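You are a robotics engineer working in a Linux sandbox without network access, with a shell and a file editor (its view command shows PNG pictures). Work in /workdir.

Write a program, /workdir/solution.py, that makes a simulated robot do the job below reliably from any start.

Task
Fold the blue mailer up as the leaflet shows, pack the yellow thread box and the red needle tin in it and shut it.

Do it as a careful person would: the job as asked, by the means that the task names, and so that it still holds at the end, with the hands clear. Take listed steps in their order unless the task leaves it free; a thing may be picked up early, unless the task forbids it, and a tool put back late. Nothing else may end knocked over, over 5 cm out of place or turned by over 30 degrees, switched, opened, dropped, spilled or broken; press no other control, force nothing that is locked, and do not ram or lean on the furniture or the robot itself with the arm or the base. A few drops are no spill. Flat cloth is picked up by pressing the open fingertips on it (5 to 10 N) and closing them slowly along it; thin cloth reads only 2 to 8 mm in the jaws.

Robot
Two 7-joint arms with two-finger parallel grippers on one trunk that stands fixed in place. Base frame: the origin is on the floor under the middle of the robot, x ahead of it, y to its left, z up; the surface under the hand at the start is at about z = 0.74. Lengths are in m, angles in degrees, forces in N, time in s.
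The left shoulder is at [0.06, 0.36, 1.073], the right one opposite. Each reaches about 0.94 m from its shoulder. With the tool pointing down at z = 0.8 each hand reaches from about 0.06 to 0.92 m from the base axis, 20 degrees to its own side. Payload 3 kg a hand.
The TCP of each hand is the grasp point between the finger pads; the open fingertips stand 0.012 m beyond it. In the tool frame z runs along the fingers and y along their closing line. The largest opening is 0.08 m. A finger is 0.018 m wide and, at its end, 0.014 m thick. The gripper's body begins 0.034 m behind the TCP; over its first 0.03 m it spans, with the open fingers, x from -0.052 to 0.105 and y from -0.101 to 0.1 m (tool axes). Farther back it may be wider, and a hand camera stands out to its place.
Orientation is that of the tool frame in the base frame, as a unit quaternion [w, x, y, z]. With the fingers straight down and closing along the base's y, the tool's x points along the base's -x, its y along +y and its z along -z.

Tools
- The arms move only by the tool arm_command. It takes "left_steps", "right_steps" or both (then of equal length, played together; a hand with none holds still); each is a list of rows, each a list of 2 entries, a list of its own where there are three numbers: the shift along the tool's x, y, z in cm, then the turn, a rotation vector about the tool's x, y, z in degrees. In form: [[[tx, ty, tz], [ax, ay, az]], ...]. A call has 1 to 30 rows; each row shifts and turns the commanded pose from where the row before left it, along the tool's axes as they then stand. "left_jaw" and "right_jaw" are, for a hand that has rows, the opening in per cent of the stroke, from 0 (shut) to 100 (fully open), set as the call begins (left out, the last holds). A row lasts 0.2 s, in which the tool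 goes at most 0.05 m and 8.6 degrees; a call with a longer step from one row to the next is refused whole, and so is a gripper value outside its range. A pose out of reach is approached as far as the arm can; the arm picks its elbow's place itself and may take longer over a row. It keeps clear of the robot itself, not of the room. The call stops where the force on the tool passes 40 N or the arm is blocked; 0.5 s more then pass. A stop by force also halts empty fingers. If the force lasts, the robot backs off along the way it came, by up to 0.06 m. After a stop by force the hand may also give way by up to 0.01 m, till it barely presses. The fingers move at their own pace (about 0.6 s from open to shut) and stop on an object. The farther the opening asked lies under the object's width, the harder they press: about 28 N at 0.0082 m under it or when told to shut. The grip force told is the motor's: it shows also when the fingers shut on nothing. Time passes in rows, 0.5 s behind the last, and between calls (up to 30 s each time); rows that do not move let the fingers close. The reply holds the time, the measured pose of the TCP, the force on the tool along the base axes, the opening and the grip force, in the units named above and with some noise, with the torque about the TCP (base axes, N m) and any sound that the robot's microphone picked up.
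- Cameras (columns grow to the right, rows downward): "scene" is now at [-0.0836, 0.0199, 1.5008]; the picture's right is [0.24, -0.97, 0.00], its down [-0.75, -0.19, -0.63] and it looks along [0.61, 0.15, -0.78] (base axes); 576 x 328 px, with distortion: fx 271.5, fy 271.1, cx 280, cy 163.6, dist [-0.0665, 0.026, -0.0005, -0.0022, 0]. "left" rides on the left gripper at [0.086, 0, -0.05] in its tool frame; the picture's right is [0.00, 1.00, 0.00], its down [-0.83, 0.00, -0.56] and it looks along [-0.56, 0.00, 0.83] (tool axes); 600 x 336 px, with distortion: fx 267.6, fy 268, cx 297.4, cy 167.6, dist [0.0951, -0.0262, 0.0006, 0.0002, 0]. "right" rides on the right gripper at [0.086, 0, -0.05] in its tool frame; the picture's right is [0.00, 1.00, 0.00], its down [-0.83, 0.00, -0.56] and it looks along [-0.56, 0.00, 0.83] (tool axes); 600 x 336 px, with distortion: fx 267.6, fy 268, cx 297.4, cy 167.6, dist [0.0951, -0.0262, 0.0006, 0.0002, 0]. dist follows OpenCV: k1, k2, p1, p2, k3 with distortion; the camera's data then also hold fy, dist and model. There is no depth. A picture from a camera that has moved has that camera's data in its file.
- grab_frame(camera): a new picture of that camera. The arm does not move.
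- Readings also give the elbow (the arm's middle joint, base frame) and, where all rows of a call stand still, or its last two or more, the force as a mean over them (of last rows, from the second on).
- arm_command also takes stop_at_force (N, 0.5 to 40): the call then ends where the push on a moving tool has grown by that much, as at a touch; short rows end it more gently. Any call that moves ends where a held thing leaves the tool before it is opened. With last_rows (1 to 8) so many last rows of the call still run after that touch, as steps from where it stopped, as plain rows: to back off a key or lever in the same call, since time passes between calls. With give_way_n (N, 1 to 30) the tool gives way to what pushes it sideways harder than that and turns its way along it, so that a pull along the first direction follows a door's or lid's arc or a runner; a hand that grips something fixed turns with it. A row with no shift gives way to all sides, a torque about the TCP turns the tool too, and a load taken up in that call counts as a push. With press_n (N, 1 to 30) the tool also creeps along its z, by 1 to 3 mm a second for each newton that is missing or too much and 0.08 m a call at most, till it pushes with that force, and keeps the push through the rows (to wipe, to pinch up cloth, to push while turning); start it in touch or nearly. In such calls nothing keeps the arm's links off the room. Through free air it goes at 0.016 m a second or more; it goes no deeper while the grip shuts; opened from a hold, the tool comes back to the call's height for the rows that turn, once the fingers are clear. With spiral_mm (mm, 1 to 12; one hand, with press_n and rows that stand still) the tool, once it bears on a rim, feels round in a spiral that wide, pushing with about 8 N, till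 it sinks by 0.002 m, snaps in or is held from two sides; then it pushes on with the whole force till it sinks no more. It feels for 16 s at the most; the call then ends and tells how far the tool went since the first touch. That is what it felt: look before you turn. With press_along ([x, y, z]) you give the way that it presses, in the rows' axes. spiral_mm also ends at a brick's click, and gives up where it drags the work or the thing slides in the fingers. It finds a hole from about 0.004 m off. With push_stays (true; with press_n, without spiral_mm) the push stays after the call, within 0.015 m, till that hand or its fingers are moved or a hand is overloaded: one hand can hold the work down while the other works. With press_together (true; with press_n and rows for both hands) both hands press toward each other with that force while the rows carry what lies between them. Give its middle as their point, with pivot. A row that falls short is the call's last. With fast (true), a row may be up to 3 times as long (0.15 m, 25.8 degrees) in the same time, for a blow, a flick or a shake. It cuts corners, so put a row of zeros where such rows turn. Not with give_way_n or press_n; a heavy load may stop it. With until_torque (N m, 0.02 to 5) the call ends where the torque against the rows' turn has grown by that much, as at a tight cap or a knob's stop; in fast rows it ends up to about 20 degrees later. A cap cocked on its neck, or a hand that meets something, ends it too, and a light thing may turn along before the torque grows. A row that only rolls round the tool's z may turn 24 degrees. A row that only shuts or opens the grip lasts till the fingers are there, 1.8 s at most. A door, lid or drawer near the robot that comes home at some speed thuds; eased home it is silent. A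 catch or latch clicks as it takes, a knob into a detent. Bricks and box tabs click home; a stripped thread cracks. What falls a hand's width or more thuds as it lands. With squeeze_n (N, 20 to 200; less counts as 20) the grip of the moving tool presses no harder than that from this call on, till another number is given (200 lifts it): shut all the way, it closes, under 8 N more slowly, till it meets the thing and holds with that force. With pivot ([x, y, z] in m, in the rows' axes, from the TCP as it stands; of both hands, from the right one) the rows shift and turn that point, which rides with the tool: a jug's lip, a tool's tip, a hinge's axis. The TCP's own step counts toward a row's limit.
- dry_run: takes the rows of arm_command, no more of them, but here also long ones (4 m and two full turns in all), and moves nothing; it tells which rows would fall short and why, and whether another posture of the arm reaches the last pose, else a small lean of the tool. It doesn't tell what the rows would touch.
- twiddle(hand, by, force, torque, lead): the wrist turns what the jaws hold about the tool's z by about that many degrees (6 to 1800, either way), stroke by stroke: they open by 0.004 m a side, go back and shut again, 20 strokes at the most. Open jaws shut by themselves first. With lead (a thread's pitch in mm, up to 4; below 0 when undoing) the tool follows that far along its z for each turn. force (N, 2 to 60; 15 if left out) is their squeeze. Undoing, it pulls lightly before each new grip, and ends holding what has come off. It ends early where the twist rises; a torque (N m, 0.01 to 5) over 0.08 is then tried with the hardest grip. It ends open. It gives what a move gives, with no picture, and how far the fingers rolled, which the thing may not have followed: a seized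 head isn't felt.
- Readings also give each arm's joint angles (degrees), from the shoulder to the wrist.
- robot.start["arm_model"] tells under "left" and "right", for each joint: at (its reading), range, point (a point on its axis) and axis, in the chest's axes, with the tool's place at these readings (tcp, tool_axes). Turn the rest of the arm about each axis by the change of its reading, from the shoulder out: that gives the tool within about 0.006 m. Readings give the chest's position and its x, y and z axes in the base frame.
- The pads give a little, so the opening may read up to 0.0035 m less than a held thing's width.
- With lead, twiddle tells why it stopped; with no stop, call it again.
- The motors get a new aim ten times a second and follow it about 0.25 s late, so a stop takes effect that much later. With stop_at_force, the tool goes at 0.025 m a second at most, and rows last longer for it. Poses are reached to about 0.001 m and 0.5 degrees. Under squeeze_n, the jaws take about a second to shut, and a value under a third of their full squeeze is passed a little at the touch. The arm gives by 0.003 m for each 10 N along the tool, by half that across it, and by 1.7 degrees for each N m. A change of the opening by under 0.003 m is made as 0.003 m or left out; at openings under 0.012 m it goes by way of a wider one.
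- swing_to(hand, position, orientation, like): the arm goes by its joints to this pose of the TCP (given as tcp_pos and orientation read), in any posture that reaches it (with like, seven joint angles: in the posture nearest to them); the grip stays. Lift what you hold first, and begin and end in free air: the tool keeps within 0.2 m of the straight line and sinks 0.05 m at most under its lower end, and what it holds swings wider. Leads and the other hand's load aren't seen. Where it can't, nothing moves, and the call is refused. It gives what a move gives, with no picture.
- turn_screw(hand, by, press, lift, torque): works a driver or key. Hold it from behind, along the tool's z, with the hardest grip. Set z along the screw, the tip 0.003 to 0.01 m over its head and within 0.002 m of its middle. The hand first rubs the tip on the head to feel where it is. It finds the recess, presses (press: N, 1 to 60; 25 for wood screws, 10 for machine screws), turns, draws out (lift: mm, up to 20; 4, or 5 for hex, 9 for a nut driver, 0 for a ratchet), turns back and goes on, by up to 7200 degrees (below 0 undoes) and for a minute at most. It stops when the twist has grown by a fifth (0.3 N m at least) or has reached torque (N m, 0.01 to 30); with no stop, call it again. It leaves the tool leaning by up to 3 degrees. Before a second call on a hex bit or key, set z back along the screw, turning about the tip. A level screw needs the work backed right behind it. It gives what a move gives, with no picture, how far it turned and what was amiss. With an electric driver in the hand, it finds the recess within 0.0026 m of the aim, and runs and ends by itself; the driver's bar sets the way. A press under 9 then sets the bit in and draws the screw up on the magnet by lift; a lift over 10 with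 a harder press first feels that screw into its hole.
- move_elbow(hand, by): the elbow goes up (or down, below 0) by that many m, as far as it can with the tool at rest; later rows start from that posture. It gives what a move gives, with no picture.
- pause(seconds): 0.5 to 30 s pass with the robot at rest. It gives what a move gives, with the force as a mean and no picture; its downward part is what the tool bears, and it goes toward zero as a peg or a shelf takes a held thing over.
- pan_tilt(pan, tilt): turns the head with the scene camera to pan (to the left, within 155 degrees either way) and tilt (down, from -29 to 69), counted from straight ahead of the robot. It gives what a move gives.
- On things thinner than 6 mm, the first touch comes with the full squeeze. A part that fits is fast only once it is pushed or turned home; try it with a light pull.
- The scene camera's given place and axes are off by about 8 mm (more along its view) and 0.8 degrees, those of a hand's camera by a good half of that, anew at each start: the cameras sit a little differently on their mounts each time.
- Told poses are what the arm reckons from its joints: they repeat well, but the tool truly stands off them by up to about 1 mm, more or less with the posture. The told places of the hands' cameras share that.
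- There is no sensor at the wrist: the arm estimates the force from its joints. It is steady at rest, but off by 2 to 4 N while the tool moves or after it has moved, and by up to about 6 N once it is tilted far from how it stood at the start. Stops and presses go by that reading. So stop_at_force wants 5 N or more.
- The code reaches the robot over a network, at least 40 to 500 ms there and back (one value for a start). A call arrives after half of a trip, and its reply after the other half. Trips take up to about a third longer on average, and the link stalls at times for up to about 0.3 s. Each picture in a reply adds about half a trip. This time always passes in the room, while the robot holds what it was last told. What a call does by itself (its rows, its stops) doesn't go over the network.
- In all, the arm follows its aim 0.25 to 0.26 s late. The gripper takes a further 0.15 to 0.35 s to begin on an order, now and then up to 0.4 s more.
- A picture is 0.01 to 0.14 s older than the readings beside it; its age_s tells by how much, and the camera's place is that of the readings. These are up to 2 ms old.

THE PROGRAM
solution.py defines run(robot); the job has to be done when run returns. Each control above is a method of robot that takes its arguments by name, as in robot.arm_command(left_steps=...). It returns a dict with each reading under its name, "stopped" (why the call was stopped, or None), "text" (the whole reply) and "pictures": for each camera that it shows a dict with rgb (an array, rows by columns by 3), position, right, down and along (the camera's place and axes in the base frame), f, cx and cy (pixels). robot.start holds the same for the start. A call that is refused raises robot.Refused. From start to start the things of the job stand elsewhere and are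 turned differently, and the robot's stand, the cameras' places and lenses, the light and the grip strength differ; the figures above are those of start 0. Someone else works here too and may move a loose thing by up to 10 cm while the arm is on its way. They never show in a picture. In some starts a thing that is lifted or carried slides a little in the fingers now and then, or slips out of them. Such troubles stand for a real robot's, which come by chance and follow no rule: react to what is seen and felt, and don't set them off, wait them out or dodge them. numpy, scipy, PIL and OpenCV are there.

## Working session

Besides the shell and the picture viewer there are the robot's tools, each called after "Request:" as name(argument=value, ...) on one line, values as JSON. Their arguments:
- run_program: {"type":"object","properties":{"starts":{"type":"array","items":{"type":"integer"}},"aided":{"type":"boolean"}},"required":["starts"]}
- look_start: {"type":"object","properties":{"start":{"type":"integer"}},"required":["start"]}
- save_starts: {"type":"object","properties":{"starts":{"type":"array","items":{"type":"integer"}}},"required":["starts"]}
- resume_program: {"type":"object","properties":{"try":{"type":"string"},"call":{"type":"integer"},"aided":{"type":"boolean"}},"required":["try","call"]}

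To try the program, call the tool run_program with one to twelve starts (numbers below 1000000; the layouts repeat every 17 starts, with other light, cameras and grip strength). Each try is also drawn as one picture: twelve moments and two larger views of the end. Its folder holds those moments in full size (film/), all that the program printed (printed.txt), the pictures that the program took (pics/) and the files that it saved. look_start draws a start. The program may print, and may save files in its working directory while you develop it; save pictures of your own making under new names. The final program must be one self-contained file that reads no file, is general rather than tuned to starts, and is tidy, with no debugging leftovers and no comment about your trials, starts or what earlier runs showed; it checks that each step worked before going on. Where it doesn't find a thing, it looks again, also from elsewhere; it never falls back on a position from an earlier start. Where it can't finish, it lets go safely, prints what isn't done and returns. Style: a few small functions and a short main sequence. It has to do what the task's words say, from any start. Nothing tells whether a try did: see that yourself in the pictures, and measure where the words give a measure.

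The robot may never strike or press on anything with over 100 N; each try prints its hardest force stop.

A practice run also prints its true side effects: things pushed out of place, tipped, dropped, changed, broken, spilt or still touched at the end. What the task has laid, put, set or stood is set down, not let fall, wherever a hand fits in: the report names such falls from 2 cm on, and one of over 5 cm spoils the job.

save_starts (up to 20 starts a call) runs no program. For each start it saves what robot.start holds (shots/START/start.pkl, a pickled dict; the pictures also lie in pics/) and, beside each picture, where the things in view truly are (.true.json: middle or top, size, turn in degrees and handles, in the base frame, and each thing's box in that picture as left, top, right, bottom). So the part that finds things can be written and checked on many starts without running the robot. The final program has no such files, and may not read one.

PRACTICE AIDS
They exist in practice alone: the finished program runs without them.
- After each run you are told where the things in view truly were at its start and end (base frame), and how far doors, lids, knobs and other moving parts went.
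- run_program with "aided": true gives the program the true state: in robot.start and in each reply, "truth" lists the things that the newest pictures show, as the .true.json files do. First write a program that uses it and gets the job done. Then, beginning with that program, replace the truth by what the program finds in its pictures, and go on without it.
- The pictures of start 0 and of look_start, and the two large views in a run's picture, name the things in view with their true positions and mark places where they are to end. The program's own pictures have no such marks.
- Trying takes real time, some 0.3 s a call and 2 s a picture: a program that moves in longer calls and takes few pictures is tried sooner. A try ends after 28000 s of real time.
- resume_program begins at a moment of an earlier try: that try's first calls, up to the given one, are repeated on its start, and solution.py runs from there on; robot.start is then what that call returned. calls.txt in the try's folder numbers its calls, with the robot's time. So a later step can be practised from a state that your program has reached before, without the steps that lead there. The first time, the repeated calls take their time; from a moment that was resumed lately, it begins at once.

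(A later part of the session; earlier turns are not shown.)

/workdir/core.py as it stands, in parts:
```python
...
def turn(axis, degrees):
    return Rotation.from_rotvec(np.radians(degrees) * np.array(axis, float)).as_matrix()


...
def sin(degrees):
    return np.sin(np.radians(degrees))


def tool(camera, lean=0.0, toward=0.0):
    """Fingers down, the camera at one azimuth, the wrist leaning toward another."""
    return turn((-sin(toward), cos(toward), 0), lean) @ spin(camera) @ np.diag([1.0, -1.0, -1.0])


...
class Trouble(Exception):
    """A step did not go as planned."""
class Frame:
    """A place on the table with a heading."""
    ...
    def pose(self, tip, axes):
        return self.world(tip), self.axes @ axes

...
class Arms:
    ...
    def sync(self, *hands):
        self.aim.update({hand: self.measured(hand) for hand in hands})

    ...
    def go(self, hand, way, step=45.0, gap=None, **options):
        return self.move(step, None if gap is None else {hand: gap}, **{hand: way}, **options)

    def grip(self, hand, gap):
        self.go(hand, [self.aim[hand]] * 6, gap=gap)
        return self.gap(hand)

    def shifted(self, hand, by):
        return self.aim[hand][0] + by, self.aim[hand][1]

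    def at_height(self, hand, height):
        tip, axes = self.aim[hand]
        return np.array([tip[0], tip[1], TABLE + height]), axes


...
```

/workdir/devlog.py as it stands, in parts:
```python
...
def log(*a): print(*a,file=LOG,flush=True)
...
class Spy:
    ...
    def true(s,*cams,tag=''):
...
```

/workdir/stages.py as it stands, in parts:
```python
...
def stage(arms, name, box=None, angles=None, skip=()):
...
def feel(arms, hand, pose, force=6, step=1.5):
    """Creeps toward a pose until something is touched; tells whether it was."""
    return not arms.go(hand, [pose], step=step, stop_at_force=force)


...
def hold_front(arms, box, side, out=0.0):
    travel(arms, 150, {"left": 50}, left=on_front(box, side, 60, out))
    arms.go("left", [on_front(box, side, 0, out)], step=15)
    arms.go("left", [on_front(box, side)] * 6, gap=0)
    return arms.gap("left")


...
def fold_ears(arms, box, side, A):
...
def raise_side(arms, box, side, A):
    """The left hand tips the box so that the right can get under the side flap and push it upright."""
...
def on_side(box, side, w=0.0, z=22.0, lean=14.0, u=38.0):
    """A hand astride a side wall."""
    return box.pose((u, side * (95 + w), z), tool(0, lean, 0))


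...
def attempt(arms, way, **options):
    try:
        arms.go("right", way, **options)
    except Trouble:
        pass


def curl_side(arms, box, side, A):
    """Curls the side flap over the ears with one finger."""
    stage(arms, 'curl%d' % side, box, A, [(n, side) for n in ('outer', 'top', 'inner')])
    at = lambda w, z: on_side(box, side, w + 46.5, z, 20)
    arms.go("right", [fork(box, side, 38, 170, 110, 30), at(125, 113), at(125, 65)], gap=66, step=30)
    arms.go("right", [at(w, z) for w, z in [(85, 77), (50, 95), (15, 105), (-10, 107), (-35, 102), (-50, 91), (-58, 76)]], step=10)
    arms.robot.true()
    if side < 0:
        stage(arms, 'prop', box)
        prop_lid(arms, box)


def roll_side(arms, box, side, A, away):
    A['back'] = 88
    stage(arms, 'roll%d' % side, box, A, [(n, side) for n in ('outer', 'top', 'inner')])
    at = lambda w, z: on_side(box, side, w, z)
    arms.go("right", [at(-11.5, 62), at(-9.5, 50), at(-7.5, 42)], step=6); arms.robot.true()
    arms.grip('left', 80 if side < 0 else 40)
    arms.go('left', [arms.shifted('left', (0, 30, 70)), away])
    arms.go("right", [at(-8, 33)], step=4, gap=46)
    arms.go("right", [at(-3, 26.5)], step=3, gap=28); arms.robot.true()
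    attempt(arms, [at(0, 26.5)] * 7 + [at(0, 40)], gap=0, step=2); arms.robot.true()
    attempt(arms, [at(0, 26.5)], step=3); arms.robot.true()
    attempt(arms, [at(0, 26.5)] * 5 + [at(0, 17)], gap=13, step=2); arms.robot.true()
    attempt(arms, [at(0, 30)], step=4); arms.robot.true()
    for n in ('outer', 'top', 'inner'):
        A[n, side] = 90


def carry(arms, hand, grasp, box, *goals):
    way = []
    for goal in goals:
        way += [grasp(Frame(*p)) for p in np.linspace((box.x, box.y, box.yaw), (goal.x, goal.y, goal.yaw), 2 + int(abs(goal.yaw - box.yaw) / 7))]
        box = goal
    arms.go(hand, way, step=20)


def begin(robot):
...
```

Request:
resume_program(try="045_start8", call=110, aided=true)

```text
start 8: the program ran to its end; ended at 252 s after 20 calls; force stops 0; side effects: mend box left side is still touched; mend box left inner is still touched; mend box front is still touched; picture: runs/047_start8/film.png
truly, at the start (base frame, m): blue mailer middle [0.589, -0.159, 0.741], turned 85.0 degrees; yellow thread box middle [0.545, 0.286, 0.754], turned 113.0 degrees; blue mailer inside top [0.585, -0.159, 0.743], turned 85.0 degrees; red needle tin middle [0.626, 0.325, 0.753], turned 120.0 degrees; mailer leaflet middle [0.328, 0.241, 0.873], turned 93.0 degrees; blue mailer front wall middle [0.681, -0.166, 0.741], turned to 0.0 degrees (shut 90.0, open 0.0); blue mailer back wall middle [0.496, -0.152, 0.741], turned to -0.0 degrees (shut 90.0, open 0.0); blue mailer left outer wall middle [0.578, -0.289, 0.741], turned to 0.0 degrees (shut 90.0, open 0.0); blue mailer left front ear middle [0.67, -0.288, 0.741], turned to -0.0 degrees (shut 90.0, open 0.0); blue mailer right outer wall middle [0.599, -0.029,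 0.741], turned to 0.0 degrees (shut 90.0, open 0.0); blue mailer left wall top middle [0.576, -0.323, 0.741], turned to 0.0 degrees (shut 90.0, open 0.0); blue mailer left back ear middle [0.488, -0.274, 0.741], turned to 0.0 degrees (shut 90.0, open 0.0); posting tray middle [0.586, 0.305, 0.746], turned 116.0 degrees; blue mailer right front ear middle [0.69, -0.044, 0.741], turned to -0.0 degrees (shut 90.0, open 0.0); blue mailer right back ear middle [0.507, -0.03, 0.741], turned to 0.0 degrees (shut 90.0, open 0.0); blue mailer right wall top middle [0.602, 0.005, 0.741], turned to 0.0 degrees (shut 90.0, open 0.0)
truly, at the end (base frame, m): blue mailer middle [0.521, -0.154, 0.744], turned 88.0 degrees; yellow thread box middle [0.545, 0.286, 0.754], turned 113.0 degrees; blue mailer inside top [0.517, -0.154, 0.745], turned 88.0 degrees; red needle tin middle [0.626, 0.325, 0.753], turned 120.0 degrees; blue mailer left front ear middle [0.554, -0.249, 0.777], turned to 89.5 degrees (shut 90.0, open 0.0); blue mailer left inner wall middle [0.518, -0.242, 0.78], turned to 101.4 degrees (shut 90.0, open 0.0); blue mailer left outer wall middle [0.518, -0.252, 0.777], turned to 89.4 degrees (shut 90.0, open 0.0); blue mailer left wall top middle [0.518, -0.248, 0.81], turned to 72.1 degrees (shut 90.0, open 0.0); blue mailer left back ear middle [0.48, -0.247, 0.779], turned to 89.5 degrees (shut 90.0, open 0.0); blue mailer front wall middle [0.584, -0.155, 0.775], turned to 86.8 degrees (shut 90.0, open 0.0); blue mailer back wall middle [0.456, -0.151, 0.775], turned to 83.1 degrees (shut 90.0, open 0.0); blue mailer left lid wing middle [0.442, -0.26, 0.869], turned to 0.2 degrees (shut 90.0, open 0.0); blue mailer lid middle [0.445, -0.149, 0.866], turned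 to 0.4 degrees (shut 90.0, open 0.0); blue mailer right front ear middle [0.592, -0.033, 0.772], turned to -7.6 degrees (shut 90.0, open 0.0); blue mailer right outer wall middle [0.525, -0.024, 0.742], turned to 0.3 degrees (shut 90.0, open 0.0); blue mailer tuck flap middle [0.435, -0.148, 0.953], turned to 0.1 degrees (shut 90.0, open 0.0)
truly, parts that move: blue mailer front wall turns from 90 (shut) to 0 (open) degrees: 0 at the start, 0 to 87 on the way, 86.8 at the end; blue mailer back wall turns from 90 (shut) to 0 (open) degrees: -0 at the start, -0 to 83.3 on the way, 83.1 at the end; blue mailer left outer wall turns from 90 (shut) to 0 (open) degrees: 0 at the start, 0 to 90.1 on the way, 89.4 at the end; blue mailer left front ear turns from 90 (shut) to 0 (open) degrees: -0 at the start, -0 to 89.7 on the way, 89.5 at the end; blue mailer right outer wall turns from 90 (shut) to 0 (open) degrees: 0 at the start, 0 to 0.5 on the way, 0.3 at the end; blue mailer left wall top turns from 90 (shut) to 0 (open) degrees: 0 at the start, 0 to 72.4 on the way, 72.1 at the end; blue mailer left back ear turns from 90 (shut) to 0 (open) degrees: 0 at the start, 0 to 89.7 on the way, 89.5 at the end; blue mailer right front ear turns from 90 (shut) to 0 (open) degrees: -0 at the start, -7.6 to -0 on the way, -7.6 at the end
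```

```bash
cd /workdir && cat $(ls -d runs/* | tail -1)/log.txt
```

```text
  1 TRUE look [ 520. -152.    1.] dyaw -1 tilt 0 F=87 B=83 fe-=90 fe+=-8 be-=90 O-=90 T-=71 I-=109
== click
  2 TRUE  [-5.  -0.1  1. ] dyaw 0 tilt 0 F=87.0 B=83.3 fe-=89.6 fe+=-7.6 be-=89.6 O-=90.0 T-=71.4 I-=108.7
  3  232s R 39.0,-95.0,24.4 f-0,1,16 g13.3 
  4 TRUE  [-5.  -0.1  2. ] dyaw 0 tilt 0 F=86.9 B=83.2 fe-=89.6 fe+=-7.6 be-=89.6 O-=89.9 T-=69.7 I-=109.0
  5  235s R 39.0,-95.1,24.3 f3,1,13 g9.2 
  6 TRUE  [-4.  -0.1  2. ] dyaw 0 tilt 0 F=86.9 B=83.3 fe-=89.6 fe+=-7.6 be-=89.6 O-=90.0 T-=70.9 I-=109.2
  7  238s R 39.0,-95.2,24.5 f1,1,-1 g13.2 
  8 TRUE  [-4.  -0.1  1. ] dyaw 0 tilt 0 F=86.9 B=83.3 fe-=89.6 fe+=-7.6 be-=89.6 O-=89.8 T-=69.5 I-=109.2
  9  240s R 39.0,-95.2,24.5 f2,1,-1 g9.2 
 10 TRUE  [-4.  -0.1  2. ] dyaw 0 tilt 0 F=86.9 B=83.2 fe-=89.6 fe+=-7.6 be-=89.6 O-=90.0 T-=69.8 I-=110.2
 11  243s R 39.0,-95.2,24.5 f2,1,-1 g14.5 
 12 TRUE  [-4.  -2.1  2. ] dyaw -1 tilt 0 F=86.9 B=83.1 fe-=89.5 fe+=-7.6 be-=89.5 O-=89.4 T-=72.4 I-=100.8
 13  246s R 39.1,-95.2,24.7 f2,1,-2 g9.2 
 14 TRUE  [-5.  -0.1  2. ] dyaw 0 tilt 0 F=86.9 B=83.2 fe-=89.6 fe+=-7.6 be-=89.6 O-=90.0 T-=69.7 I-=110.4
 15  248s R 39.1,-95.2,24.6 f2,1,-1 g14.3 
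 16 TRUE  [-4.  -1.1  2. ] dyaw -1 tilt 0 F=86.9 B=83.0 fe-=89.5 fe+=-7.6 be-=89.5 O-=89.4 T-=72.0 I-=101.4
 17  250s R 39.3,-95.0,23.9 f2,-0,21 g14.5 
 18 TRUE  [-4.  -1.1  2. ] dyaw -1 tilt 0 F=86.8 B=83.1 fe-=89.5 fe+=-7.6 be-=89.5 O-=89.4 T-=72.3 I-=101.2
 19  251s R 38.9,-95.4,28.4 f1,1,-2 g14.3 
 20 TRUE  [-4.  -2.1  4. ] dyaw -1 tilt 1 F=86.8 B=83.1 fe-=89.5 fe+=-7.6 be-=89.5 O-=89.4 T-=72.1 I-=101.4
```

```bash
cd /workdir && cat > exp.py <<'EOF'


def experiment(robot):
    robot, arms, look, box, L = begin(robot)
    robot.digits = 1
    box = Frame(525, -152, -1); side = -1
    stage(arms, 'click', box)
    at = lambda w, z, tilt=0: box.pose((37, side * (95 + w), z), turn((1, 0, 0), -side * tilt) @ tool(0, 14, 0))
    arms.go('right', [arms.aim['right']] * 5, gap=13); arms.sync('right')
    attempt(arms, [at(-0.8, 27, 6), at(-0.8, 19, 6)], step=2); arms.robot.true()
    for t in (4, 2, 0):
        attempt(arms, [at(-0.8 + 41 * sin(6 - t), 19, t)] * 2, step=1); arms.robot.true()
    attempt(arms, [at(3.5, 16)], step=1); arms.robot.true()
    attempt(arms, [at(0, 30)], step=4); arms.robot.true()
EOF
cat core.py devlog.py stages.py exp.py > solution.py
```

```text
(no output)
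```

Request:
resume_program(try="045_start8", call=110, aided=true)

```text
start 8: the program ran to its end; ended at 242 s after 14 calls; force stops 0; side effects: none; picture: runs/048_start8/film.png
truly, at the start (base frame, m): blue mailer middle [0.589, -0.159, 0.741], turned 85.0 degrees; yellow thread box middle [0.545, 0.286, 0.754], turned 113.0 degrees; blue mailer inside top [0.585, -0.159, 0.743], turned 85.0 degrees; red needle tin middle [0.626, 0.325, 0.753], turned 120.0 degrees; mailer leaflet middle [0.328, 0.241, 0.873], turned 93.0 degrees; blue mailer front wall middle [0.681, -0.166, 0.741], turned to 0.0 degrees (shut 90.0, open 0.0); blue mailer back wall middle [0.496, -0.152, 0.741], turned to -0.0 degrees (shut 90.0, open 0.0); blue mailer left outer wall middle [0.578, -0.289, 0.741], turned to 0.0 degrees (shut 90.0, open 0.0); blue mailer left front ear middle [0.67, -0.288, 0.741], turned to -0.0 degrees (shut 90.0, open 0.0); blue mailer right outer wall middle [0.599, -0.029, 0.741], turned to 0.0 degrees (shut 90.0, open 0.0); blue mailer left wall top middle [0.576, -0.323, 0.741], turned to 0.0 degrees (shut 90.0, open 0.0); blue mailer left back ear middle [0.488, -0.274, 0.741], turned to 0.0 degrees (shut 90.0, open 0.0); posting tray middle [0.586, 0.305, 0.746], turned 116.0 degrees; blue mailer right front ear middle [0.69, -0.044, 0.741], turned to -0.0 degrees (shut 90.0, open 0.0); blue mailer right back ear middle [0.507, -0.03, 0.741], turned to 0.0 degrees (shut 90.0, open 0.0); blue mailer right wall top middle [0.602, 0.005, 0.741], turned to 0.0 degrees (shut 90.0, open 0.0)
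truly, at the end (base frame, m): blue mailer middle [0.519, -0.152, 0.741], turned 89.0 degrees; yellow thread box middle [0.545, 0.286, 0.754], turned 113.0 degrees; blue mailer inside top [0.515, -0.152, 0.743], turned 89.0 degrees; red needle tin middle [0.626, 0.325, 0.753], turned 120.0 degrees; blue mailer left front ear middle [0.554, -0.248, 0.774], turned to 89.6 degrees (shut 90.0, open 0.0); blue mailer left inner wall middle [0.518, -0.243, 0.776], turned to 109.3 degrees (shut 90.0, open 0.0); blue mailer left outer wall middle [0.517, -0.251, 0.773], turned to 89.9 degrees (shut 90.0, open 0.0); blue mailer left wall top middle [0.517, -0.247, 0.806], turned to 69.4 degrees (shut 90.0, open 0.0); blue mailer left back ear middle [0.48, -0.247, 0.775], turned to 89.6 degrees (shut 90.0, open 0.0); blue mailer front wall middle [0.583, -0.153, 0.773], turned to 86.0 degrees (shut 90.0, open 0.0); blue mailer back wall middle [0.454, -0.151, 0.773], turned to 83.1 degrees (shut 90.0, open 0.0); blue mailer left lid wing middle [0.442, -0.261, 0.865], turned to 0.2 degrees (shut 90.0, open 0.0); blue mailer lid middle [0.444, -0.151, 0.864], turned to 0.6 degrees (shut 90.0, open 0.0); blue mailer right front ear middle [0.589, -0.031, 0.771], turned to -7.6 degrees (shut 90.0, open 0.0); blue mailer right outer wall middle [0.522, -0.022, 0.742], turned to 0.5 degrees (shut 90.0, open 0.0); blue mailer tuck flap middle [0.434, -0.151, 0.951], turned to 0.1 degrees (shut 90.0, open 0.0)
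truly, parts that move: blue mailer front wall turns from 90 (shut) to 0 (open) degrees: 0 at the start, 0 to 87 on the way, 86 at the end; blue mailer back wall turns from 90 (shut) to 0 (open) degrees: -0 at the start, -0 to 83.3 on the way, 83.1 at the end; blue mailer left outer wall turns from 90 (shut) to 0 (open) degrees: 0 at the start, 0 to 90.4 on the way, 89.9 at the end; blue mailer left front ear turns from 90 (shut) to 0 (open) degrees: -0 at the start, -0 to 90 on the way, 89.6 at the end; blue mailer right outer wall turns from 90 (shut) to 0 (open) degrees: 0 at the start, 0 to 0.5 on the way, 0.5 at the end; blue mailer left wall top turns from 90 (shut) to 0 (open) degrees: 0 at the start, 0 to 71.4 on the way, 69.4 at the end; blue mailer left back ear turns from 90 (shut) to 0 (open) degrees: 0 at the start, 0 to 90 on the way, 89.6 at the end; blue mailer right front ear turns from 90 (shut) to 0 (open) degrees: -0 at the start, -7.6 to -0 on the way, -7.6 at the end
```

```bash
cd /workdir && cat $(ls -d runs/* | tail -1)/log.txt
```

```text
  1 TRUE look [ 520. -152.    1.] dyaw -1 tilt 0 F=87 B=83 fe-=90 fe+=-8 be-=90 O-=90 T-=71 I-=109
== click
  2  232s R 37.3,-95.2,28.1 f1,1,1 g13.3 
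  3  234s R 40.6,-94.2,24.1 f0,-0,16 g13.3 
  4 TRUE  [-5.  -0.1  3. ] dyaw 0 tilt 2 F=87.0 B=83.3 fe-=89.6 fe+=-7.6 be-=89.6 O-=89.8 T-=69.7 I-=108.9
  5  235s R 40.3,-95.5,24.2 f0,-0,13 g13.3 
  6 TRUE  [-5.  -0.1  3. ] dyaw 0 tilt 1 F=87.0 B=83.2 fe-=89.6 fe+=-7.6 be-=89.6 O-=89.8 T-=69.8 I-=108.8
  7  237s R 40.9,-96.9,24.1 f1,1,14 g14.1 
  8 TRUE  [-5.  -0.1  3. ] dyaw 0 tilt 2 F=86.9 B=83.2 fe-=89.6 fe+=-7.6 be-=89.6 O-=89.9 T-=69.5 I-=109.1
  9  238s R 40.7,-97.5,24.3 f1,3,15 g14.9 
 10 TRUE  [-5.  -0.1  3. ] dyaw 0 tilt 1 F=86.6 B=83.2 fe-=90.0 fe+=-7.6 be-=90.0 O-=90.4 T-=68.8 I-=109.9
 11  240s R 40.9,-97.4,24.2 f-2,2,23 g14.7 
 12 TRUE  [-5.  -0.1  3. ] dyaw 0 tilt 2 F=86.5 B=83.2 fe-=90.0 fe+=-7.6 be-=90.0 O-=90.4 T-=68.8 I-=109.9
 13  242s R 38.1,-95.2,28.8 f2,-0,-2 g13.3 
 14 TRUE  [-6.  -0.1  1. ] dyaw 0 tilt 0 F=86.0 B=83.1 fe-=89.6 fe+=-7.6 be-=89.6 O-=89.9 T-=69.4 I-=109.3
```

```bash
cd /workdir && cat > exp.py <<'EOF'


def experiment(robot):
    robot, arms, look, box, L = begin(robot)
    robot.digits = 1
    box = Frame(520, -152, -1); side = -1
    stage(arms, 'click', box)
    at = lambda w, z, u=20, tilt=0: box.pose((u, side * (95 + w), z), turn((1, 0, 0), -side * tilt) @ tool(0, 14, 0))
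    arms.go('right', [arms.aim['right']] * 5, gap=13); arms.sync('right')
    attempt(arms, [at(0, 31, 40), at(0, 31)], step=4); arms.robot.true()
    attempt(arms, [at(0, 31)] * 8, gap=9.2); arms.robot.true(); log(arms.state['right_finger_force'])
    attempt(arms, [at(0, 22)], step=2); arms.robot.true(); log(arms.state['right_finger_force'])
    if 'click' not in arms.heard:
        attempt(arms, [at(0, 22)] * 5, gap=13); arms.sync('right')
        attempt(arms, [at(0, 20)], step=2); arms.robot.true()
        attempt(arms, [at(0, 20)] * 8, gap=0); arms.robot.true()
    attempt(arms, [at(0, 22)] * 5, gap=13); arms.sync('right')
    attempt(arms, [at(0, 20)], step=2); arms.robot.true()
    attempt(arms, [at(0, 33)], step=4); arms.robot.true()
EOF
cat core.py devlog.py stages.py exp.py > solution.py
```

```text
(no output)
```

Request:
resume_program(try="045_start8", call=110, aided=true)

```text
start 8: the program ran to its end; ended at 250 s after 18 calls; force stops 1, the hardest at 44 N; side effects: mend box left side is still touched; mend box left inner is still touched; mend box left roll is still touched; picture: runs/049_start8/film.png
truly, at the start (base frame, m): blue mailer middle [0.589, -0.159, 0.741], turned 85.0 degrees; yellow thread box middle [0.545, 0.286, 0.754], turned 113.0 degrees; blue mailer inside top [0.585, -0.159, 0.743], turned 85.0 degrees; red needle tin middle [0.626, 0.325, 0.753], turned 120.0 degrees; mailer leaflet middle [0.328, 0.241, 0.873], turned 93.0 degrees; blue mailer front wall middle [0.681, -0.166, 0.741], turned to 0.0 degrees (shut 90.0, open 0.0); blue mailer back wall middle [0.496, -0.152, 0.741], turned to -0.0 degrees (shut 90.0, open 0.0); blue mailer left outer wall middle [0.578, -0.289, 0.741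], turned to 0.0 degrees (shut 90.0, open 0.0); blue mailer left front ear middle [0.67, -0.288, 0.741], turned to -0.0 degrees (shut 90.0, open 0.0); blue mailer right outer wall middle [0.599, -0.029, 0.741], turned to 0.0 degrees (shut 90.0, open 0.0); blue mailer left wall top middle [0.576, -0.323, 0.741], turned to 0.0 degrees (shut 90.0, open 0.0); blue mailer left back ear middle [0.488, -0.274, 0.741], turned to 0.0 degrees (shut 90.0, open 0.0); posting tray middle [0.586, 0.305, 0.746], turned 116.0 degrees; blue mailer right front ear middle [0.69, -0.044, 0.741], turned to -0.0 degrees (shut 90.0, open 0.0); blue mailer right back ear middle [0.507, -0.03, 0.741], turned to 0.0 degrees (shut 90.0, open 0.0); blue mailer right wall top middle [0.602, 0.005, 0.741], turned to 0.0 degrees (shut 90.0, open 0.0)
truly, at the end (base frame, m): blue mailer middle [0.52, -0.154, 0.745], turned 88.0 degrees; yellow thread box middle [0.545, 0.286, 0.754], turned 113.0 degrees; blue mailer inside top [0.516, -0.153, 0.746], turned 88.0 degrees; red needle tin middle [0.626, 0.325, 0.753], turned 120.0 degrees; blue mailer left front ear middle [0.553, -0.249, 0.779], turned to 89.5 degrees (shut 90.0, open 0.0); blue mailer left inner wall middle [0.517, -0.242, 0.781], turned to 103.8 degrees (shut 90.0, open 0.0); blue mailer left outer wall middle [0.517, -0.251, 0.779], turned to 89.5 degrees (shut 90.0, open 0.0); blue mailer left wall top middle [0.517, -0.247, 0.811], turned to 70.8 degrees (shut 90.0, open 0.0); blue mailer left back ear middle [0.479, -0.246, 0.781], turned to 89.5 degrees (shut 90.0, open 0.0); blue mailer front wall middle [0.584, -0.155, 0.776], turned to 87.0 degrees (shut 90.0, open 0.0); blue mailer back wall middle [0.455, -0.15, 0.776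], turned to 83.1 degrees (shut 90.0, open 0.0); blue mailer left lid wing middle [0.439, -0.258, 0.87], turned to 0.2 degrees (shut 90.0, open 0.0); blue mailer lid middle [0.443, -0.148, 0.867], turned to -0.6 degrees (shut 90.0, open 0.0); blue mailer right front ear middle [0.592, -0.033, 0.772], turned to -7.6 degrees (shut 90.0, open 0.0); blue mailer tuck flap middle [0.432, -0.145, 0.954], turned to 0.1 degrees (shut 90.0, open 0.0); blue mailer right outer wall middle [0.525, -0.024, 0.742], turned to 0.7 degrees (shut 90.0, open 0.0)
truly, parts that move: blue mailer front wall turns from 90 (shut) to 0 (open) degrees: 0 at the start, 0 to 87 on the way, 87 at the end; blue mailer back wall turns from 90 (shut) to 0 (open) degrees: -0 at the start, -0 to 83.3 on the way, 83.1 at the end; blue mailer left outer wall turns from 90 (shut) to 0 (open) degrees: 0 at the start, 0 to 90.3 on the way, 89.5 at the end; blue mailer left front ear turns from 90 (shut) to 0 (open) degrees: -0 at the start, -0 to 89.9 on the way, 89.5 at the end; blue mailer right outer wall turns from 90 (shut) to 0 (open) degrees: 0 at the start, 0 to 0.7 on the way, 0.7 at the end; blue mailer left wall top turns from 90 (shut) to 0 (open) degrees: 0 at the start, 0 to 71.4 on the way, 70.8 at the end; blue mailer left back ear turns from 90 (shut) to 0 (open) degrees: 0 at the start, 0 to 90.4 on the way, 89.5 at the end; blue mailer right front ear turns from 90 (shut) to 0 (open) degrees: -0 at the start, -7.6 to -0 on the way, -7.6 at the end
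```

```bash
cd /workdir && cat $(ls -d runs/* | tail -1)/log.txt
```

```text
  1 TRUE look [ 520. -152.    1.] dyaw -1 tilt 0 F=87 B=83 fe-=90 fe+=-8 be-=90 O-=90 T-=71 I-=109
== click
  2  231s R 42.3,-95.2,28.1 f1,1,1 g13.3 
  3  233s R 20.4,-95.3,29.2 f2,0,-1 g13.3 
  4 TRUE  [0. 0. 1.] dyaw 0 tilt 0 F=87.0 B=83.3 fe-=89.6 fe+=-7.6 be-=89.6 O-=89.8 T-=69.5 I-=109.2
  5  236s R 20.4,-95.2,29.2 f3,-0,-0 g10.0 
  6 TRUE  [0. 0. 2.] dyaw 0 tilt 0 F=87.0 B=83.1 fe-=89.6 fe+=-7.6 be-=89.6 O-=89.9 T-=69.3 I-=109.4
3.6
  7  238s R 21.4,-95.5,26.5 f-1,-1,15 g10.2 
  8 TRUE  [0. 0. 2.] dyaw 0 tilt 0 F=87.0 B=83.2 fe-=89.6 fe+=-7.6 be-=89.6 O-=89.9 T-=69.4 I-=109.4
4.9
  9  240s R 21.3,-95.6,26.5 f2,0,0 g13.0 
 10  242s R 22.6,-94.7,26.2 f-5,-3,29 g13.0 
 11 TRUE  [0. 0. 2.] dyaw 0 tilt 1 F=87.0 B=83.2 fe-=89.9 fe+=-7.6 be-=90.4 O-=90.3 T-=69.3 I-=109.4
 12  244s R 22.5,-95.1,26.0 f-5,-4,31 g9.7 
 13 TRUE  [1. 0. 2.] dyaw 0 tilt 0 F=87.0 B=83.2 fe-=89.6 fe+=-7.6 be-=89.6 O-=90.0 T-=69.4 I-=109.5
 14  246s R 21.8,-94.8,26.2 f-4,-3,27 g12.7 
 15  248s R 23.2,-94.3,26.1 f0,2,3 g13.3 STOP row 4 (right hand): passed its limit at 44 N 
 16 TRUE  [ 2. -1.  2.] dyaw 0 tilt 0 F=87.0 B=83.1 fe-=89.5 fe+=-7.6 be-=89.5 O-=89.5 T-=70.8 I-=103.8
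 17  249s R 20.3,-95.2,32.8 f2,2,-2 g13.2 
 18 TRUE  [ 0. -2.  5.] dyaw -1 tilt 1 F=87.0 B=83.1 fe-=89.5 fe+=-7.6 be-=89.5 O-=89.5 T-=70.8 I-=103.8
```

```bash
cd /workdir && cat > exp.py <<'EOF'


def experiment(robot):
    robot, arms, look, box, L = begin(robot)
    robot.digits = 1
    box = Frame(520, -152, -1); side = -1
    stage(arms, 'click', box)
    at = lambda w, z, u=38, tilt=0: box.pose((u, side * (95 + w), z), turn((1, 0, 0), -side * tilt) @ tool(0, 14, 0))
    arms.go('right', [arms.aim['right']] * 5, gap=13); arms.sync('right')
    feel(arms, 'right', at(0, 18), step=1.0); robot.true()
    attempt(arms, [arms.aim['right']] * 7, gap=0); robot.true()
    attempt(arms, [arms.shifted('right', (0, 0, -5))], step=2); robot.true()
    attempt(arms, [arms.shifted('right', (0, 0, -1.5))], gap=13, step=0.25); robot.true()
    attempt(arms, [at(0, 33)], step=4); arms.robot.true()
EOF
cat core.py devlog.py stages.py exp.py > solution.py
```

```text
(no output)
```

Request:
resume_program(try="045_start8", call=110, aided=true)

```text
start 8: the program ran to its end; ended at 242 s after 12 calls; force stops 0; side effects: none; picture: runs/050_start8/film.png
truly, at the start (base frame, m): blue mailer middle [0.589, -0.159, 0.741], turned 85.0 degrees; yellow thread box middle [0.545, 0.286, 0.754], turned 113.0 degrees; blue mailer inside top [0.585, -0.159, 0.743], turned 85.0 degrees; red needle tin middle [0.626, 0.325, 0.753], turned 120.0 degrees; mailer leaflet middle [0.328, 0.241, 0.873], turned 93.0 degrees; blue mailer front wall middle [0.681, -0.166, 0.741], turned to 0.0 degrees (shut 90.0, open 0.0); blue mailer back wall middle [0.496, -0.152, 0.741], turned to -0.0 degrees (shut 90.0, open 0.0); blue mailer left outer wall middle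 [0.578, -0.289, 0.741], turned to 0.0 degrees (shut 90.0, open 0.0); blue mailer left front ear middle [0.67, -0.288, 0.741], turned to -0.0 degrees (shut 90.0, open 0.0); blue mailer right outer wall middle [0.599, -0.029, 0.741], turned to 0.0 degrees (shut 90.0, open 0.0); blue mailer left wall top middle [0.576, -0.323, 0.741], turned to 0.0 degrees (shut 90.0, open 0.0); blue mailer left back ear middle [0.488, -0.274, 0.741], turned to 0.0 degrees (shut 90.0, open 0.0); posting tray middle [0.586, 0.305, 0.746], turned 116.0 degrees; blue mailer right front ear middle [0.69, -0.044, 0.741], turned to -0.0 degrees (shut 90.0, open 0.0); blue mailer right back ear middle [0.507, -0.03, 0.741], turned to 0.0 degrees (shut 90.0, open 0.0); blue mailer right wall top middle [0.602, 0.005, 0.741], turned to 0.0 degrees (shut 90.0, open 0.0)
truly, at the end (base frame, m): blue mailer middle [0.519, -0.153, 0.741], turned 89.0 degrees; yellow thread box middle [0.545, 0.286, 0.754], turned 113.0 degrees; blue mailer inside top [0.515, -0.152, 0.743], turned 89.0 degrees; red needle tin middle [0.626, 0.325, 0.753], turned 120.0 degrees; blue mailer left front ear middle [0.553, -0.248, 0.773], turned to 89.5 degrees (shut 90.0, open 0.0); blue mailer left inner wall middle [0.518, -0.244, 0.775], turned to 99.2 degrees (shut 90.0, open 0.0); blue mailer left outer wall middle [0.518, -0.251, 0.773], turned to 89.6 degrees (shut 90.0, open 0.0); blue mailer left wall top middle [0.518, -0.248, 0.805], turned to 80.1 degrees (shut 90.0, open 0.0); blue mailer left back ear middle [0.482, -0.247, 0.773], turned to 89.5 degrees (shut 90.0, open 0.0); blue mailer front wall middle [0.582, -0.153, 0.773], turned to 87.4 degrees (shut 90.0, open 0.0); blue mailer left lid wing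 middle [0.452, -0.262, 0.865], turned to 0.2 degrees (shut 90.0, open 0.0); blue mailer back wall middle [0.456, -0.152, 0.773], turned to 87.8 degrees (shut 90.0, open 0.0); blue mailer lid middle [0.453, -0.152, 0.864], turned to 0.6 degrees (shut 90.0, open 0.0); blue mailer right front ear middle [0.587, -0.031, 0.772], turned to -7.6 degrees (shut 90.0, open 0.0); blue mailer tuck flap middle [0.451, -0.152, 0.952], turned to 0.1 degrees (shut 90.0, open 0.0); blue mailer right outer wall middle [0.52, -0.023, 0.742], turned to 0.4 degrees (shut 90.0, open 0.0)
truly, parts that move: blue mailer front wall turns from 90 (shut) to 0 (open) degrees: 0 at the start, 0 to 87.4 on the way, 87.4 at the end; blue mailer back wall turns from 90 (shut) to 0 (open) degrees: -0 at the start, -0 to 87.8 on the way, 87.8 at the end; blue mailer left outer wall turns from 90 (shut) to 0 (open) degrees: 0 at the start, 0 to 90.1 on the way, 89.6 at the end; blue mailer left front ear turns from 90 (shut) to 0 (open) degrees: -0 at the start, -0 to 89.7 on the way, 89.5 at the end; blue mailer right outer wall turns from 90 (shut) to 0 (open) degrees: 0 at the start, 0 to 0.5 on the way, 0.4 at the end; blue mailer left wall top turns from 90 (shut) to 0 (open) degrees: 0 at the start, 0 to 80.1 on the way, 80.1 at the end; blue mailer left back ear turns from 90 (shut) to 0 (open) degrees: 0 at the start, 0 to 89.7 on the way, 89.5 at the end; blue mailer right front ear turns from 90 (shut) to 0 (open) degrees: -0 at the start, -7.6 to -0 on the way, -7.6 at the end
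```

```bash
cd /workdir && cat $(ls -d runs/* | tail -1)/log.txt
```

```text
  1 TRUE look [ 520. -152.    1.] dyaw -1 tilt 0 F=87 B=83 fe-=90 fe+=-8 be-=90 O-=90 T-=71 I-=109
== click
  2  231s R 42.3,-95.2,28.1 f1,1,1 g13.3 
  3  233s R 42.4,-95.0,24.7 f1,0,1 g13.3 STOP row 6 (right hand): changed by as much as was asked
  4 TRUE  [0. 0. 1.] dyaw 0 tilt 0 F=87.0 B=83.3 fe-=89.6 fe+=-7.6 be-=89.6 O-=89.8 T-=69.5 I-=109.2
  5  236s R 42.4,-95.0,24.8 f1,-0,-0 g9.2 
  6 TRUE  [-1. -0.  2.] dyaw 0 tilt 0 F=87.0 B=83.2 fe-=89.6 fe+=-7.6 be-=89.6 O-=90.0 T-=69.9 I-=110.1
  7  237s R 42.9,-94.9,24.7 f-4,-2,13 g9.2 
  8 TRUE  [0. 0. 2.] dyaw 0 tilt 0 F=87.0 B=83.2 fe-=89.6 fe+=-7.6 be-=89.6 O-=90.0 T-=70.0 I-=110.0
  9  240s R 44.0,-94.2,23.5 f-1,0,11 g13.3 heard=click, click 
 10 TRUE  [-1. -0.  2.] dyaw 1 tilt 1 F=86.7 B=85.6 fe-=89.6 fe+=-7.6 be-=89.6 O-=89.8 T-=80.0 I-=99.2
 11  242s R 38.1,-95.5,33.0 f1,-1,-3 g13.2 
 12 TRUE  [-1. -1.  1.] dyaw 0 tilt 0 F=87.4 B=87.8 fe-=89.5 fe+=-7.6 be-=89.5 O-=89.6 T-=80.1 I-=99.2
```

```bash
cd /workdir && python3 - <<'EOF'
s=open('stages.py').read()
s=s.replace('''    attempt(arms, [at(0, 26.5)] * 5 + [at(0, 17)], gap=13, step=2); arms.robot.true()
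    attempt(arms, [at(0, 30)], step=4); arms.robot.true()
''','''    click_home(arms)
''')
s=s.replace('def curl_side(','''def click_home(arms):
    """Presses the rim with the palm while the pinch lets go, so that the tabs drop into their slots."""
    down = lambda mm: arms.shifted("right", (0, 0, -mm))
    arms.heard = ""
    for _ in range(4):
        arms.grip("right", 13)
        arms.sync("right")
        feel(arms, "right", arms.at_height("right", 17), step=1.0)
        arms.grip("right", 0)
        arms.go("right", [down(5)], step=2)
        arms.go("right", [down(3)], gap=13, step=0.4)
        arms.robot.true()
        arms.go("right", [arms.at_height("right", 30)], step=4)
        if "click" in arms.heard:
            return
    raise Trouble("the tabs did not click home")


def curl_side(''')
open('stages.py','w').write(s)
EOF
cat > exp.py <<'EOF'


def experiment(robot):
    robot, arms, look, box, L = begin(robot)
    fake = type(robot.r).__name__ == 'Fake'
    away = ((L[0] + 250, L[1] - 130, 1050), tool(120))
    A = dict(front=90, back=88)
    box = Frame(525, -152, -1)
    click_home(arms)
    stage(arms, 'turn', box)
    arms.go('right', [on_side(box, -1, z=30)] * 6, gap=0)
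    C = Frame(L[0] + 290, L[1] - 390, -180)
    carry(arms, 'right', lambda b: on_side(b, -1, z=30), box, Frame(L[0] + 240, L[1] - 400, 0), C)
    arms.grip('right', 50)
    arms.go('right', [arms.at_height('right', 110), C.pose((90, 180, 150), tool(60))])
    box = look(C)
    stage(arms, 'hold2', box, A)
    log('gap', hold_front(arms, box, 1))
    box = look(box)
    fold_ears(arms, box, 1, A)
    raise_side(arms, box, 1, A)
    curl_side(arms, box, 1, A)
    roll_side(arms, box, 1, A, away)
    arms.grip('right', 50)
    arms.go('right', [arms.at_height('right', 110), box.pose((60, 180, 250), tool(0))])
    robot.true('scene', 'right')
EOF
cat core.py devlog.py stages.py exp.py > solution.py
```

```text
(no output)
```

Request:
resume_program(try="045_start8", call=110, aided=true)

```text
start 8: the program ran to its end; ended at 388 s after 87 calls; force stops 0; side effects: none; picture: runs/051_start8/film.png
truly, at the start (base frame, m): blue mailer middle [0.589, -0.159, 0.741], turned 85.0 degrees; yellow thread box middle [0.545, 0.286, 0.754], turned 113.0 degrees; blue mailer inside top [0.585, -0.159, 0.743], turned 85.0 degrees; red needle tin middle [0.626, 0.325, 0.753], turned 120.0 degrees; mailer leaflet middle [0.328, 0.241, 0.873], turned 93.0 degrees; blue mailer front wall middle [0.681, -0.166, 0.741], turned to 0.0 degrees (shut 90.0, open 0.0); blue mailer back wall middle [0.496, -0.152, 0.741], turned to -0.0 degrees (shut 90.0, open 0.0); blue mailer left outer wall middle [0.578, -0.289, 0.741], turned to 0.0 degrees (shut 90.0, open 0.0); blue mailer left front ear middle [0.67, -0.288, 0.741], turned to -0.0 degrees (shut 90.0, open 0.0); blue mailer right outer wall middle [0.599, -0.029, 0.741], turned to 0.0 degrees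 (shut 90.0, open 0.0); blue mailer left wall top middle [0.576, -0.323, 0.741], turned to 0.0 degrees (shut 90.0, open 0.0); blue mailer left back ear middle [0.488, -0.274, 0.741], turned to 0.0 degrees (shut 90.0, open 0.0); posting tray middle [0.586, 0.305, 0.746], turned 116.0 degrees; blue mailer right front ear middle [0.69, -0.044, 0.741], turned to -0.0 degrees (shut 90.0, open 0.0); blue mailer right back ear middle [0.507, -0.03, 0.741], turned to 0.0 degrees (shut 90.0, open 0.0); blue mailer right wall top middle [0.602, 0.005, 0.741], turned to 0.0 degrees (shut 90.0, open 0.0)
truly, at the end (base frame, m): blue mailer middle [0.621, -0.15, 0.741], turned -90.0 degrees; yellow thread box middle [0.545, 0.286, 0.754], turned 113.0 degrees; blue mailer inside top [0.625, -0.15, 0.743], turned -90.0 degrees; red needle tin middle [0.626, 0.325, 0.753], turned 120.0 degrees; blue mailer right lid wing middle [0.684, -0.26, 0.865], turned to 0.0 degrees (shut 90.0, open 0.0); blue mailer right wall top middle [0.621, -0.245, 0.805], turned to 89.8 degrees (shut 90.0, open 0.0); blue mailer tuck flap middle [0.686, -0.15, 0.952], turned to 0.1 degrees (shut 90.0, open 0.0); blue mailer right front ear middle [0.587, -0.245, 0.772], turned to 89.5 degrees (shut 90.0, open 0.0); blue mailer right outer wall middle [0.621, -0.248, 0.773], turned to 89.6 degrees (shut 90.0, open 0.0); blue mailer right inner wall middle [0.621, -0.241, 0.774], turned to 89.5 degrees (shut 90.0, open 0.0); blue mailer lid middle [0.685, -0.15, 0.864], turned to -0.1 degrees (shut 90.0, open 0.0); blue mailer right back ear middle [0.656, -0.245, 0.772], turned to 89.5 degrees (shut 90.0, open 0.0); blue mailer left lid wing middle [0.685, -0.039, 0.865], turned to 0.2 degrees (shut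 90.0, open 0.0); blue mailer front wall middle [0.56, -0.15, 0.773], turned to 89.5 degrees (shut 90.0, open 0.0); blue mailer left wall top middle [0.622, -0.055, 0.805], turned to 81.1 degrees (shut 90.0, open 0.0); blue mailer back wall middle [0.683, -0.15, 0.773], turned to 89.2 degrees (shut 90.0, open 0.0)
truly, parts that move: blue mailer front wall turns from 90 (shut) to 0 (open) degrees: 0 at the start, 0 to 90.4 on the way, 89.5 at the end; blue mailer back wall turns from 90 (shut) to 0 (open) degrees: -0 at the start, -0 to 89.2 on the way, 89.2 at the end; blue mailer left outer wall turns from 90 (shut) to 0 (open) degrees: 0 at the start, 0 to 90.1 on the way, 89.6 at the end; blue mailer left front ear turns from 90 (shut) to 0 (open) degrees: -0 at the start, -0 to 89.7 on the way, 89.5 at the end; blue mailer right outer wall turns from 90 (shut) to 0 (open) degrees: 0 at the start, 0 to 90.4 on the way, 89.6 at the end; blue mailer left wall top turns from 90 (shut) to 0 (open) degrees: 0 at the start, 0 to 81.3 on the way, 81.1 at the end; blue mailer left back ear turns from 90 (shut) to 0 (open) degrees: 0 at the start, 0 to 89.7 on the way, 89.5 at the end; blue mailer right front ear turns from 90 (shut) to 0 (open) degrees: -0 at the start, -7.6 to 151.2 on the way, 89.5 at the end
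```

```bash
cd /workdir && cat $(ls -d runs/* | tail -1)/log.txt
```

```text
  1 TRUE look [ 520. -152.    1.] dyaw -1 tilt 0 F=87 B=83 fe-=90 fe+=-8 be-=90 O-=90 T-=71 I-=109
  2  232s R 560.6,-247.9,28.1 f1,1,1 g13.3 
  3  233s R 561.7,-247.9,24.8 f1,1,1 g13.3 STOP row 5 (right hand): changed by as much as was asked
  4  235s R 561.7,-248.0,24.9 f1,1,2 g9.2 
  5  237s R 561.8,-247.9,24.7 f-0,-0,13 g9.2 
  6  239s R 564.5,-247.6,24.3 f0,-0,20 g13.2 
  7 TRUE  [ 520. -152.    3.] dyaw -1 tilt 2 F=87 B=83 fe-=90 fe+=-8 be-=90 O-=90 T-=70 I-=108
  8  241s R 560.8,-247.9,29.4 f1,0,-1 g13.2 
  9  243s R 560.8,-247.8,29.3 f1,0,-1 g13.2 
 10  245s R 560.9,-247.9,24.9 f1,-0,1 g13.2 STOP row 8 (right hand): changed by as much as was asked
 11  247s R 560.9,-248.0,24.9 f1,0,1 g9.2 
 12  248s R 561.3,-247.9,24.9 f-4,-1,14 g9.2 
 13  251s R 563.8,-247.8,24.6 f0,-1,19 g13.2 
 14 TRUE  [ 521. -152.    3.] dyaw -1 tilt 2 F=87 B=83 fe-=90 fe+=-8 be-=90 O-=90 T-=70 I-=109
 15  253s R 560.7,-247.8,29.5 f1,0,-1 g13.2 
 16  254s R 560.7,-247.8,29.5 f1,0,-1 g13.2 
 17  257s R 561.3,-248.0,24.9 f1,2,1 g13.2 STOP row 8 (right hand): changed by as much as was asked
 18  259s R 561.3,-248.0,24.9 f1,1,1 g9.2 
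 19  260s R 561.6,-248.0,24.9 f-2,1,12 g9.2 
 20  263s R 564.2,-247.8,24.4 f1,-0,19 g13.2 
 21 TRUE  [ 521. -152.    3.] dyaw -1 tilt 2 F=87 B=83 fe-=90 fe+=-8 be-=90 O-=90 T-=70 I-=109
 22  265s R 560.7,-247.8,30.1 f1,1,-2 g13.2 
 23  267s R 560.7,-247.9,30.1 f1,1,-2 g13.2 
 24  269s R 560.9,-247.9,25.0 f1,1,-0 g13.2 STOP row 7 (right hand): changed by as much as was asked
 25  271s R 561.0,-247.8,25.0 f0,2,1 g9.2 
 26  272s R 561.4,-247.8,24.9 f-5,1,14 g9.2 
 27  275s R 563.4,-247.6,23.5 f-1,2,16 g13.3 heard=click, click 
 28 TRUE  [ 520. -153.    2.] dyaw 0 tilt 1 F=87 B=88 fe-=90 fe+=-8 be-=90 O-=90 T-=81 I-=99
 29  276s R 560.8,-248.1,29.8 f1,1,-1 g13.2 
== turn
 30  278s R 37.5,-95.4,29.7 f1,1,-1 g9.5 
 31  285s R 40.0,93.4,30.1 f-1,-1,4 g9.5 
 32  286s R 53.3,99.2,30.2 f2,-0,3 g9.5 
 33  288s R 53.3,99.1,29.3 f1,0,1 g49.3 
 34  291s R 6.0,-176.0,149.9 f0,2,1 g49.3 
 35 TRUE look [95.9  4.7  2. ] dyaw -179 tilt 0 F=88 B=88 fe+=-8 T-=81
== hold2
 36  294s L 62.0,-85.7,93.7 f-1,-1,1 g49.9 
 37  296s L 61.8,-62.1,33.2 f-1,0,1 g49.9 
 38  298s L 62.1,-62.0,33.4 f-1,0,2 g2.9 
gap 2.9
 39 TRUE look [0. 0. 2.] dyaw 0 tilt 0 F=90 B=88 fe-=90 fe+=-8 be-=90 O-=90 T-=81 I-=98
== to ears1
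 40  305s R 130.3,194.9,49.9 f-1,-1,-1 g80.0 
== fe1
 41  306s R 134.6,137.3,27.2 f-1,2,0 g80.0 
 42  313s R 87.6,75.7,18.5 f-4,1,2 g80.0 
 43  314s R 87.6,75.7,18.5 f-4,1,2 g80.0 
 44 TRUE  [ 1. -0.  2.] dyaw 0 tilt 0 F=90 B=88 fe-=90 fe+=151 be-=90 O-=90 T-=81 I-=98
 45  316s R 68.9,174.6,27.9 f-0,-0,-1 g80.0 
 46 TRUE  [0. 0. 2.] dyaw 0 tilt 0 F=90 B=88 fe-=90 fe+=85 be-=90 O-=90 T-=81 I-=98
== be1
 47  318s R -45.1,140.7,27.3 f-0,1,-0 g57.0 
 48  325s R -4.8,76.2,18.3 f1,3,-2 g56.7 
 49  326s R -4.8,76.3,18.3 f1,3,-2 g56.7 
 50 TRUE  [-1. -1.  2.] dyaw 1 tilt 0 F=90 B=89 fe-=90 fe+=140 be-=90 be+=145 O-=90 T-=81 I-=98
 51  328s R 13.9,175.0,26.8 f-1,-1,-1 g57.0 
 52 TRUE  [0. 0. 2.] dyaw 0 tilt 0 F=90 B=89 fe-=90 fe+=85 be-=90 be+=82 O-=90 T-=81 I-=98
== under1
 53  330s R 81.1,244.8,9.5 f-1,0,0 g80.0 
 54  332s L 47.0,-61.6,68.0 f-0,0,0 g2.9 
 55  334s R 81.2,209.6,25.0 f-1,2,-1 g80.0 
 56  336s L 62.1,-61.6,34.1 f-2,1,0 g2.9 
 57 TRUE  [0. 0. 2.] dyaw 0 tilt 0 F=90 B=89 fe-=90 fe+=85 be-=90 O-=90 T-=81 I-=98 O+=12 T+=7 I+=6
 58  339s R 81.1,147.9,69.0 f-1,4,-2 g80.0 
 59  343s R 80.3,97.8,81.1 f-1,5,0 g80.0 
 60 TRUE  [-0. -1.  2.] dyaw 0 tilt 0 F=90 B=88 fe-=90 fe+=90 be-=90 be+=90 O-=90 T-=81 I-=98 O+=90 T+=9 I+=6
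 61  345s R 81.2,235.0,50.1 f0,0,1 g80.0 
 62 TRUE  [0. 0. 2.] dyaw 0 tilt 0 F=90 B=88 fe-=90 fe+=87 be-=90 O-=90 T-=81 I-=98 O+=46
== curl1
 63  350s R 38.6,266.2,64.3 f0,1,1 g66.0 
 64  356s R 39.0,84.1,74.2 f0,-1,2 g65.8 
 65 TRUE  [0. 0. 2.] dyaw 0 tilt 0 F=90 fe-=90 fe+=90 be-=90 be+=90 O-=90 T-=81 I-=98 O+=90 T+=76 I+=10
== roll1
 66  358s R 39.0,88.3,41.1 f1,-0,3 g66.1 
 67 TRUE  [0. 0. 2.] dyaw 0 tilt 0 F=90 fe-=90 fe+=90 be-=90 be+=90 O-=90 T-=81 I-=98 O+=90 T+=100 I+=27
 68  360s L 62.1,-61.8,33.6 f-1,1,1 g39.9 
 69  363s L 43.1,-259.6,310.4 f1,0,-0 g39.9 
 70  364s R 39.6,87.7,31.9 f0,0,2 g46.2 
 71  365s R 39.1,93.3,25.4 f1,0,1 g25.6 
 72 TRUE  [1. 5. 2.] dyaw 1 tilt 0 F=90 B=88 fe-=90 fe+=90 be+=90 T-=81 I-=98 O+=90 T+=99 I+=59
 73  370s R 39.0,95.9,38.8 f-0,0,-1 g12.6 
 74 TRUE  [0. 4. 8.] dyaw 0 tilt 4 F=90 B=88 fe-=90 fe+=90 be+=90 T-=81 I-=98 O+=90 T+=71 I+=103
 75  372s R 39.2,96.3,26.7 f-1,1,4 g9.5 
 76 TRUE  [-1.  1.  2.] dyaw 0 tilt 0 F=90 B=88 fe-=90 fe+=90 be+=90 T-=81 I-=98 O+=90 T+=78 I+=102
 77  374s R 39.1,96.0,24.7 f-1,-0,2 g13.3 heard=click, click 
 78  375s R 39.2,95.9,24.5 f-1,-0,2 g13.3 STOP row 3 (right hand): changed by as much as was asked
 79  377s R 39.1,95.9,24.5 f-1,-0,2 g9.5 
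 80  378s R 39.0,95.9,24.5 f2,-0,14 g9.5 
 81  381s R 38.8,95.8,23.4 f3,0,18 g13.3 
 82 TRUE  [0. 1. 2.] dyaw 0 tilt 0 F=90 B=89 fe-=90 fe+=90 be+=90 T-=81 I-=98 O+=90 T+=90 I+=90
 83  383s R 39.3,96.0,29.7 f-1,-0,-2 g13.3 
 84  385s R 39.4,95.9,29.8 f-1,-0,-2 g50.4 
 85  387s R 60.7,181.0,249.7 f-1,-1,2 g50.4 
 87 TRUE  [0. 1. 1.] dyaw 0 tilt 0 F=90 B=89 fe+=90 be+=90 T-=81 O+=90 T+=90 I+=90
```

```bash
cd /workdir && cat > exp.py <<'EOF'


def experiment(robot):
    robot, arms, look, box, L = begin(robot)
    robot.digits = 1
    box = Frame(520, -152, -1); side = -1
    stage(arms, 'click', box)
    at = lambda z, tilt=0: box.pose((38, side * 95 + side * 9 * sin(tilt), z), turn((1, 0, 0), side * tilt) @ tool(0, 14, 0))
    arms.grip('right', 13); arms.sync('right')
    arms.go('right', [at(38)], step=5); robot.true()
    arms.grip('right', 0); robot.true()
    attempt(arms, [at(35)], step=2); robot.true()
    attempt(arms, [at(35, 4)], step=2); robot.true()
    attempt(arms, [at(35, 7)], step=2); robot.true()
    attempt(arms, [at(35, 7)] * 4 + [at(30)], gap=15, step=3); robot.true()
    attempt(arms, [at(18)], step=2); robot.true()
    attempt(arms, [at(33)], step=4); arms.robot.true()
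EOF
cat core.py devlog.py stages.py exp.py > solution.py
```

```text
(no output)
```

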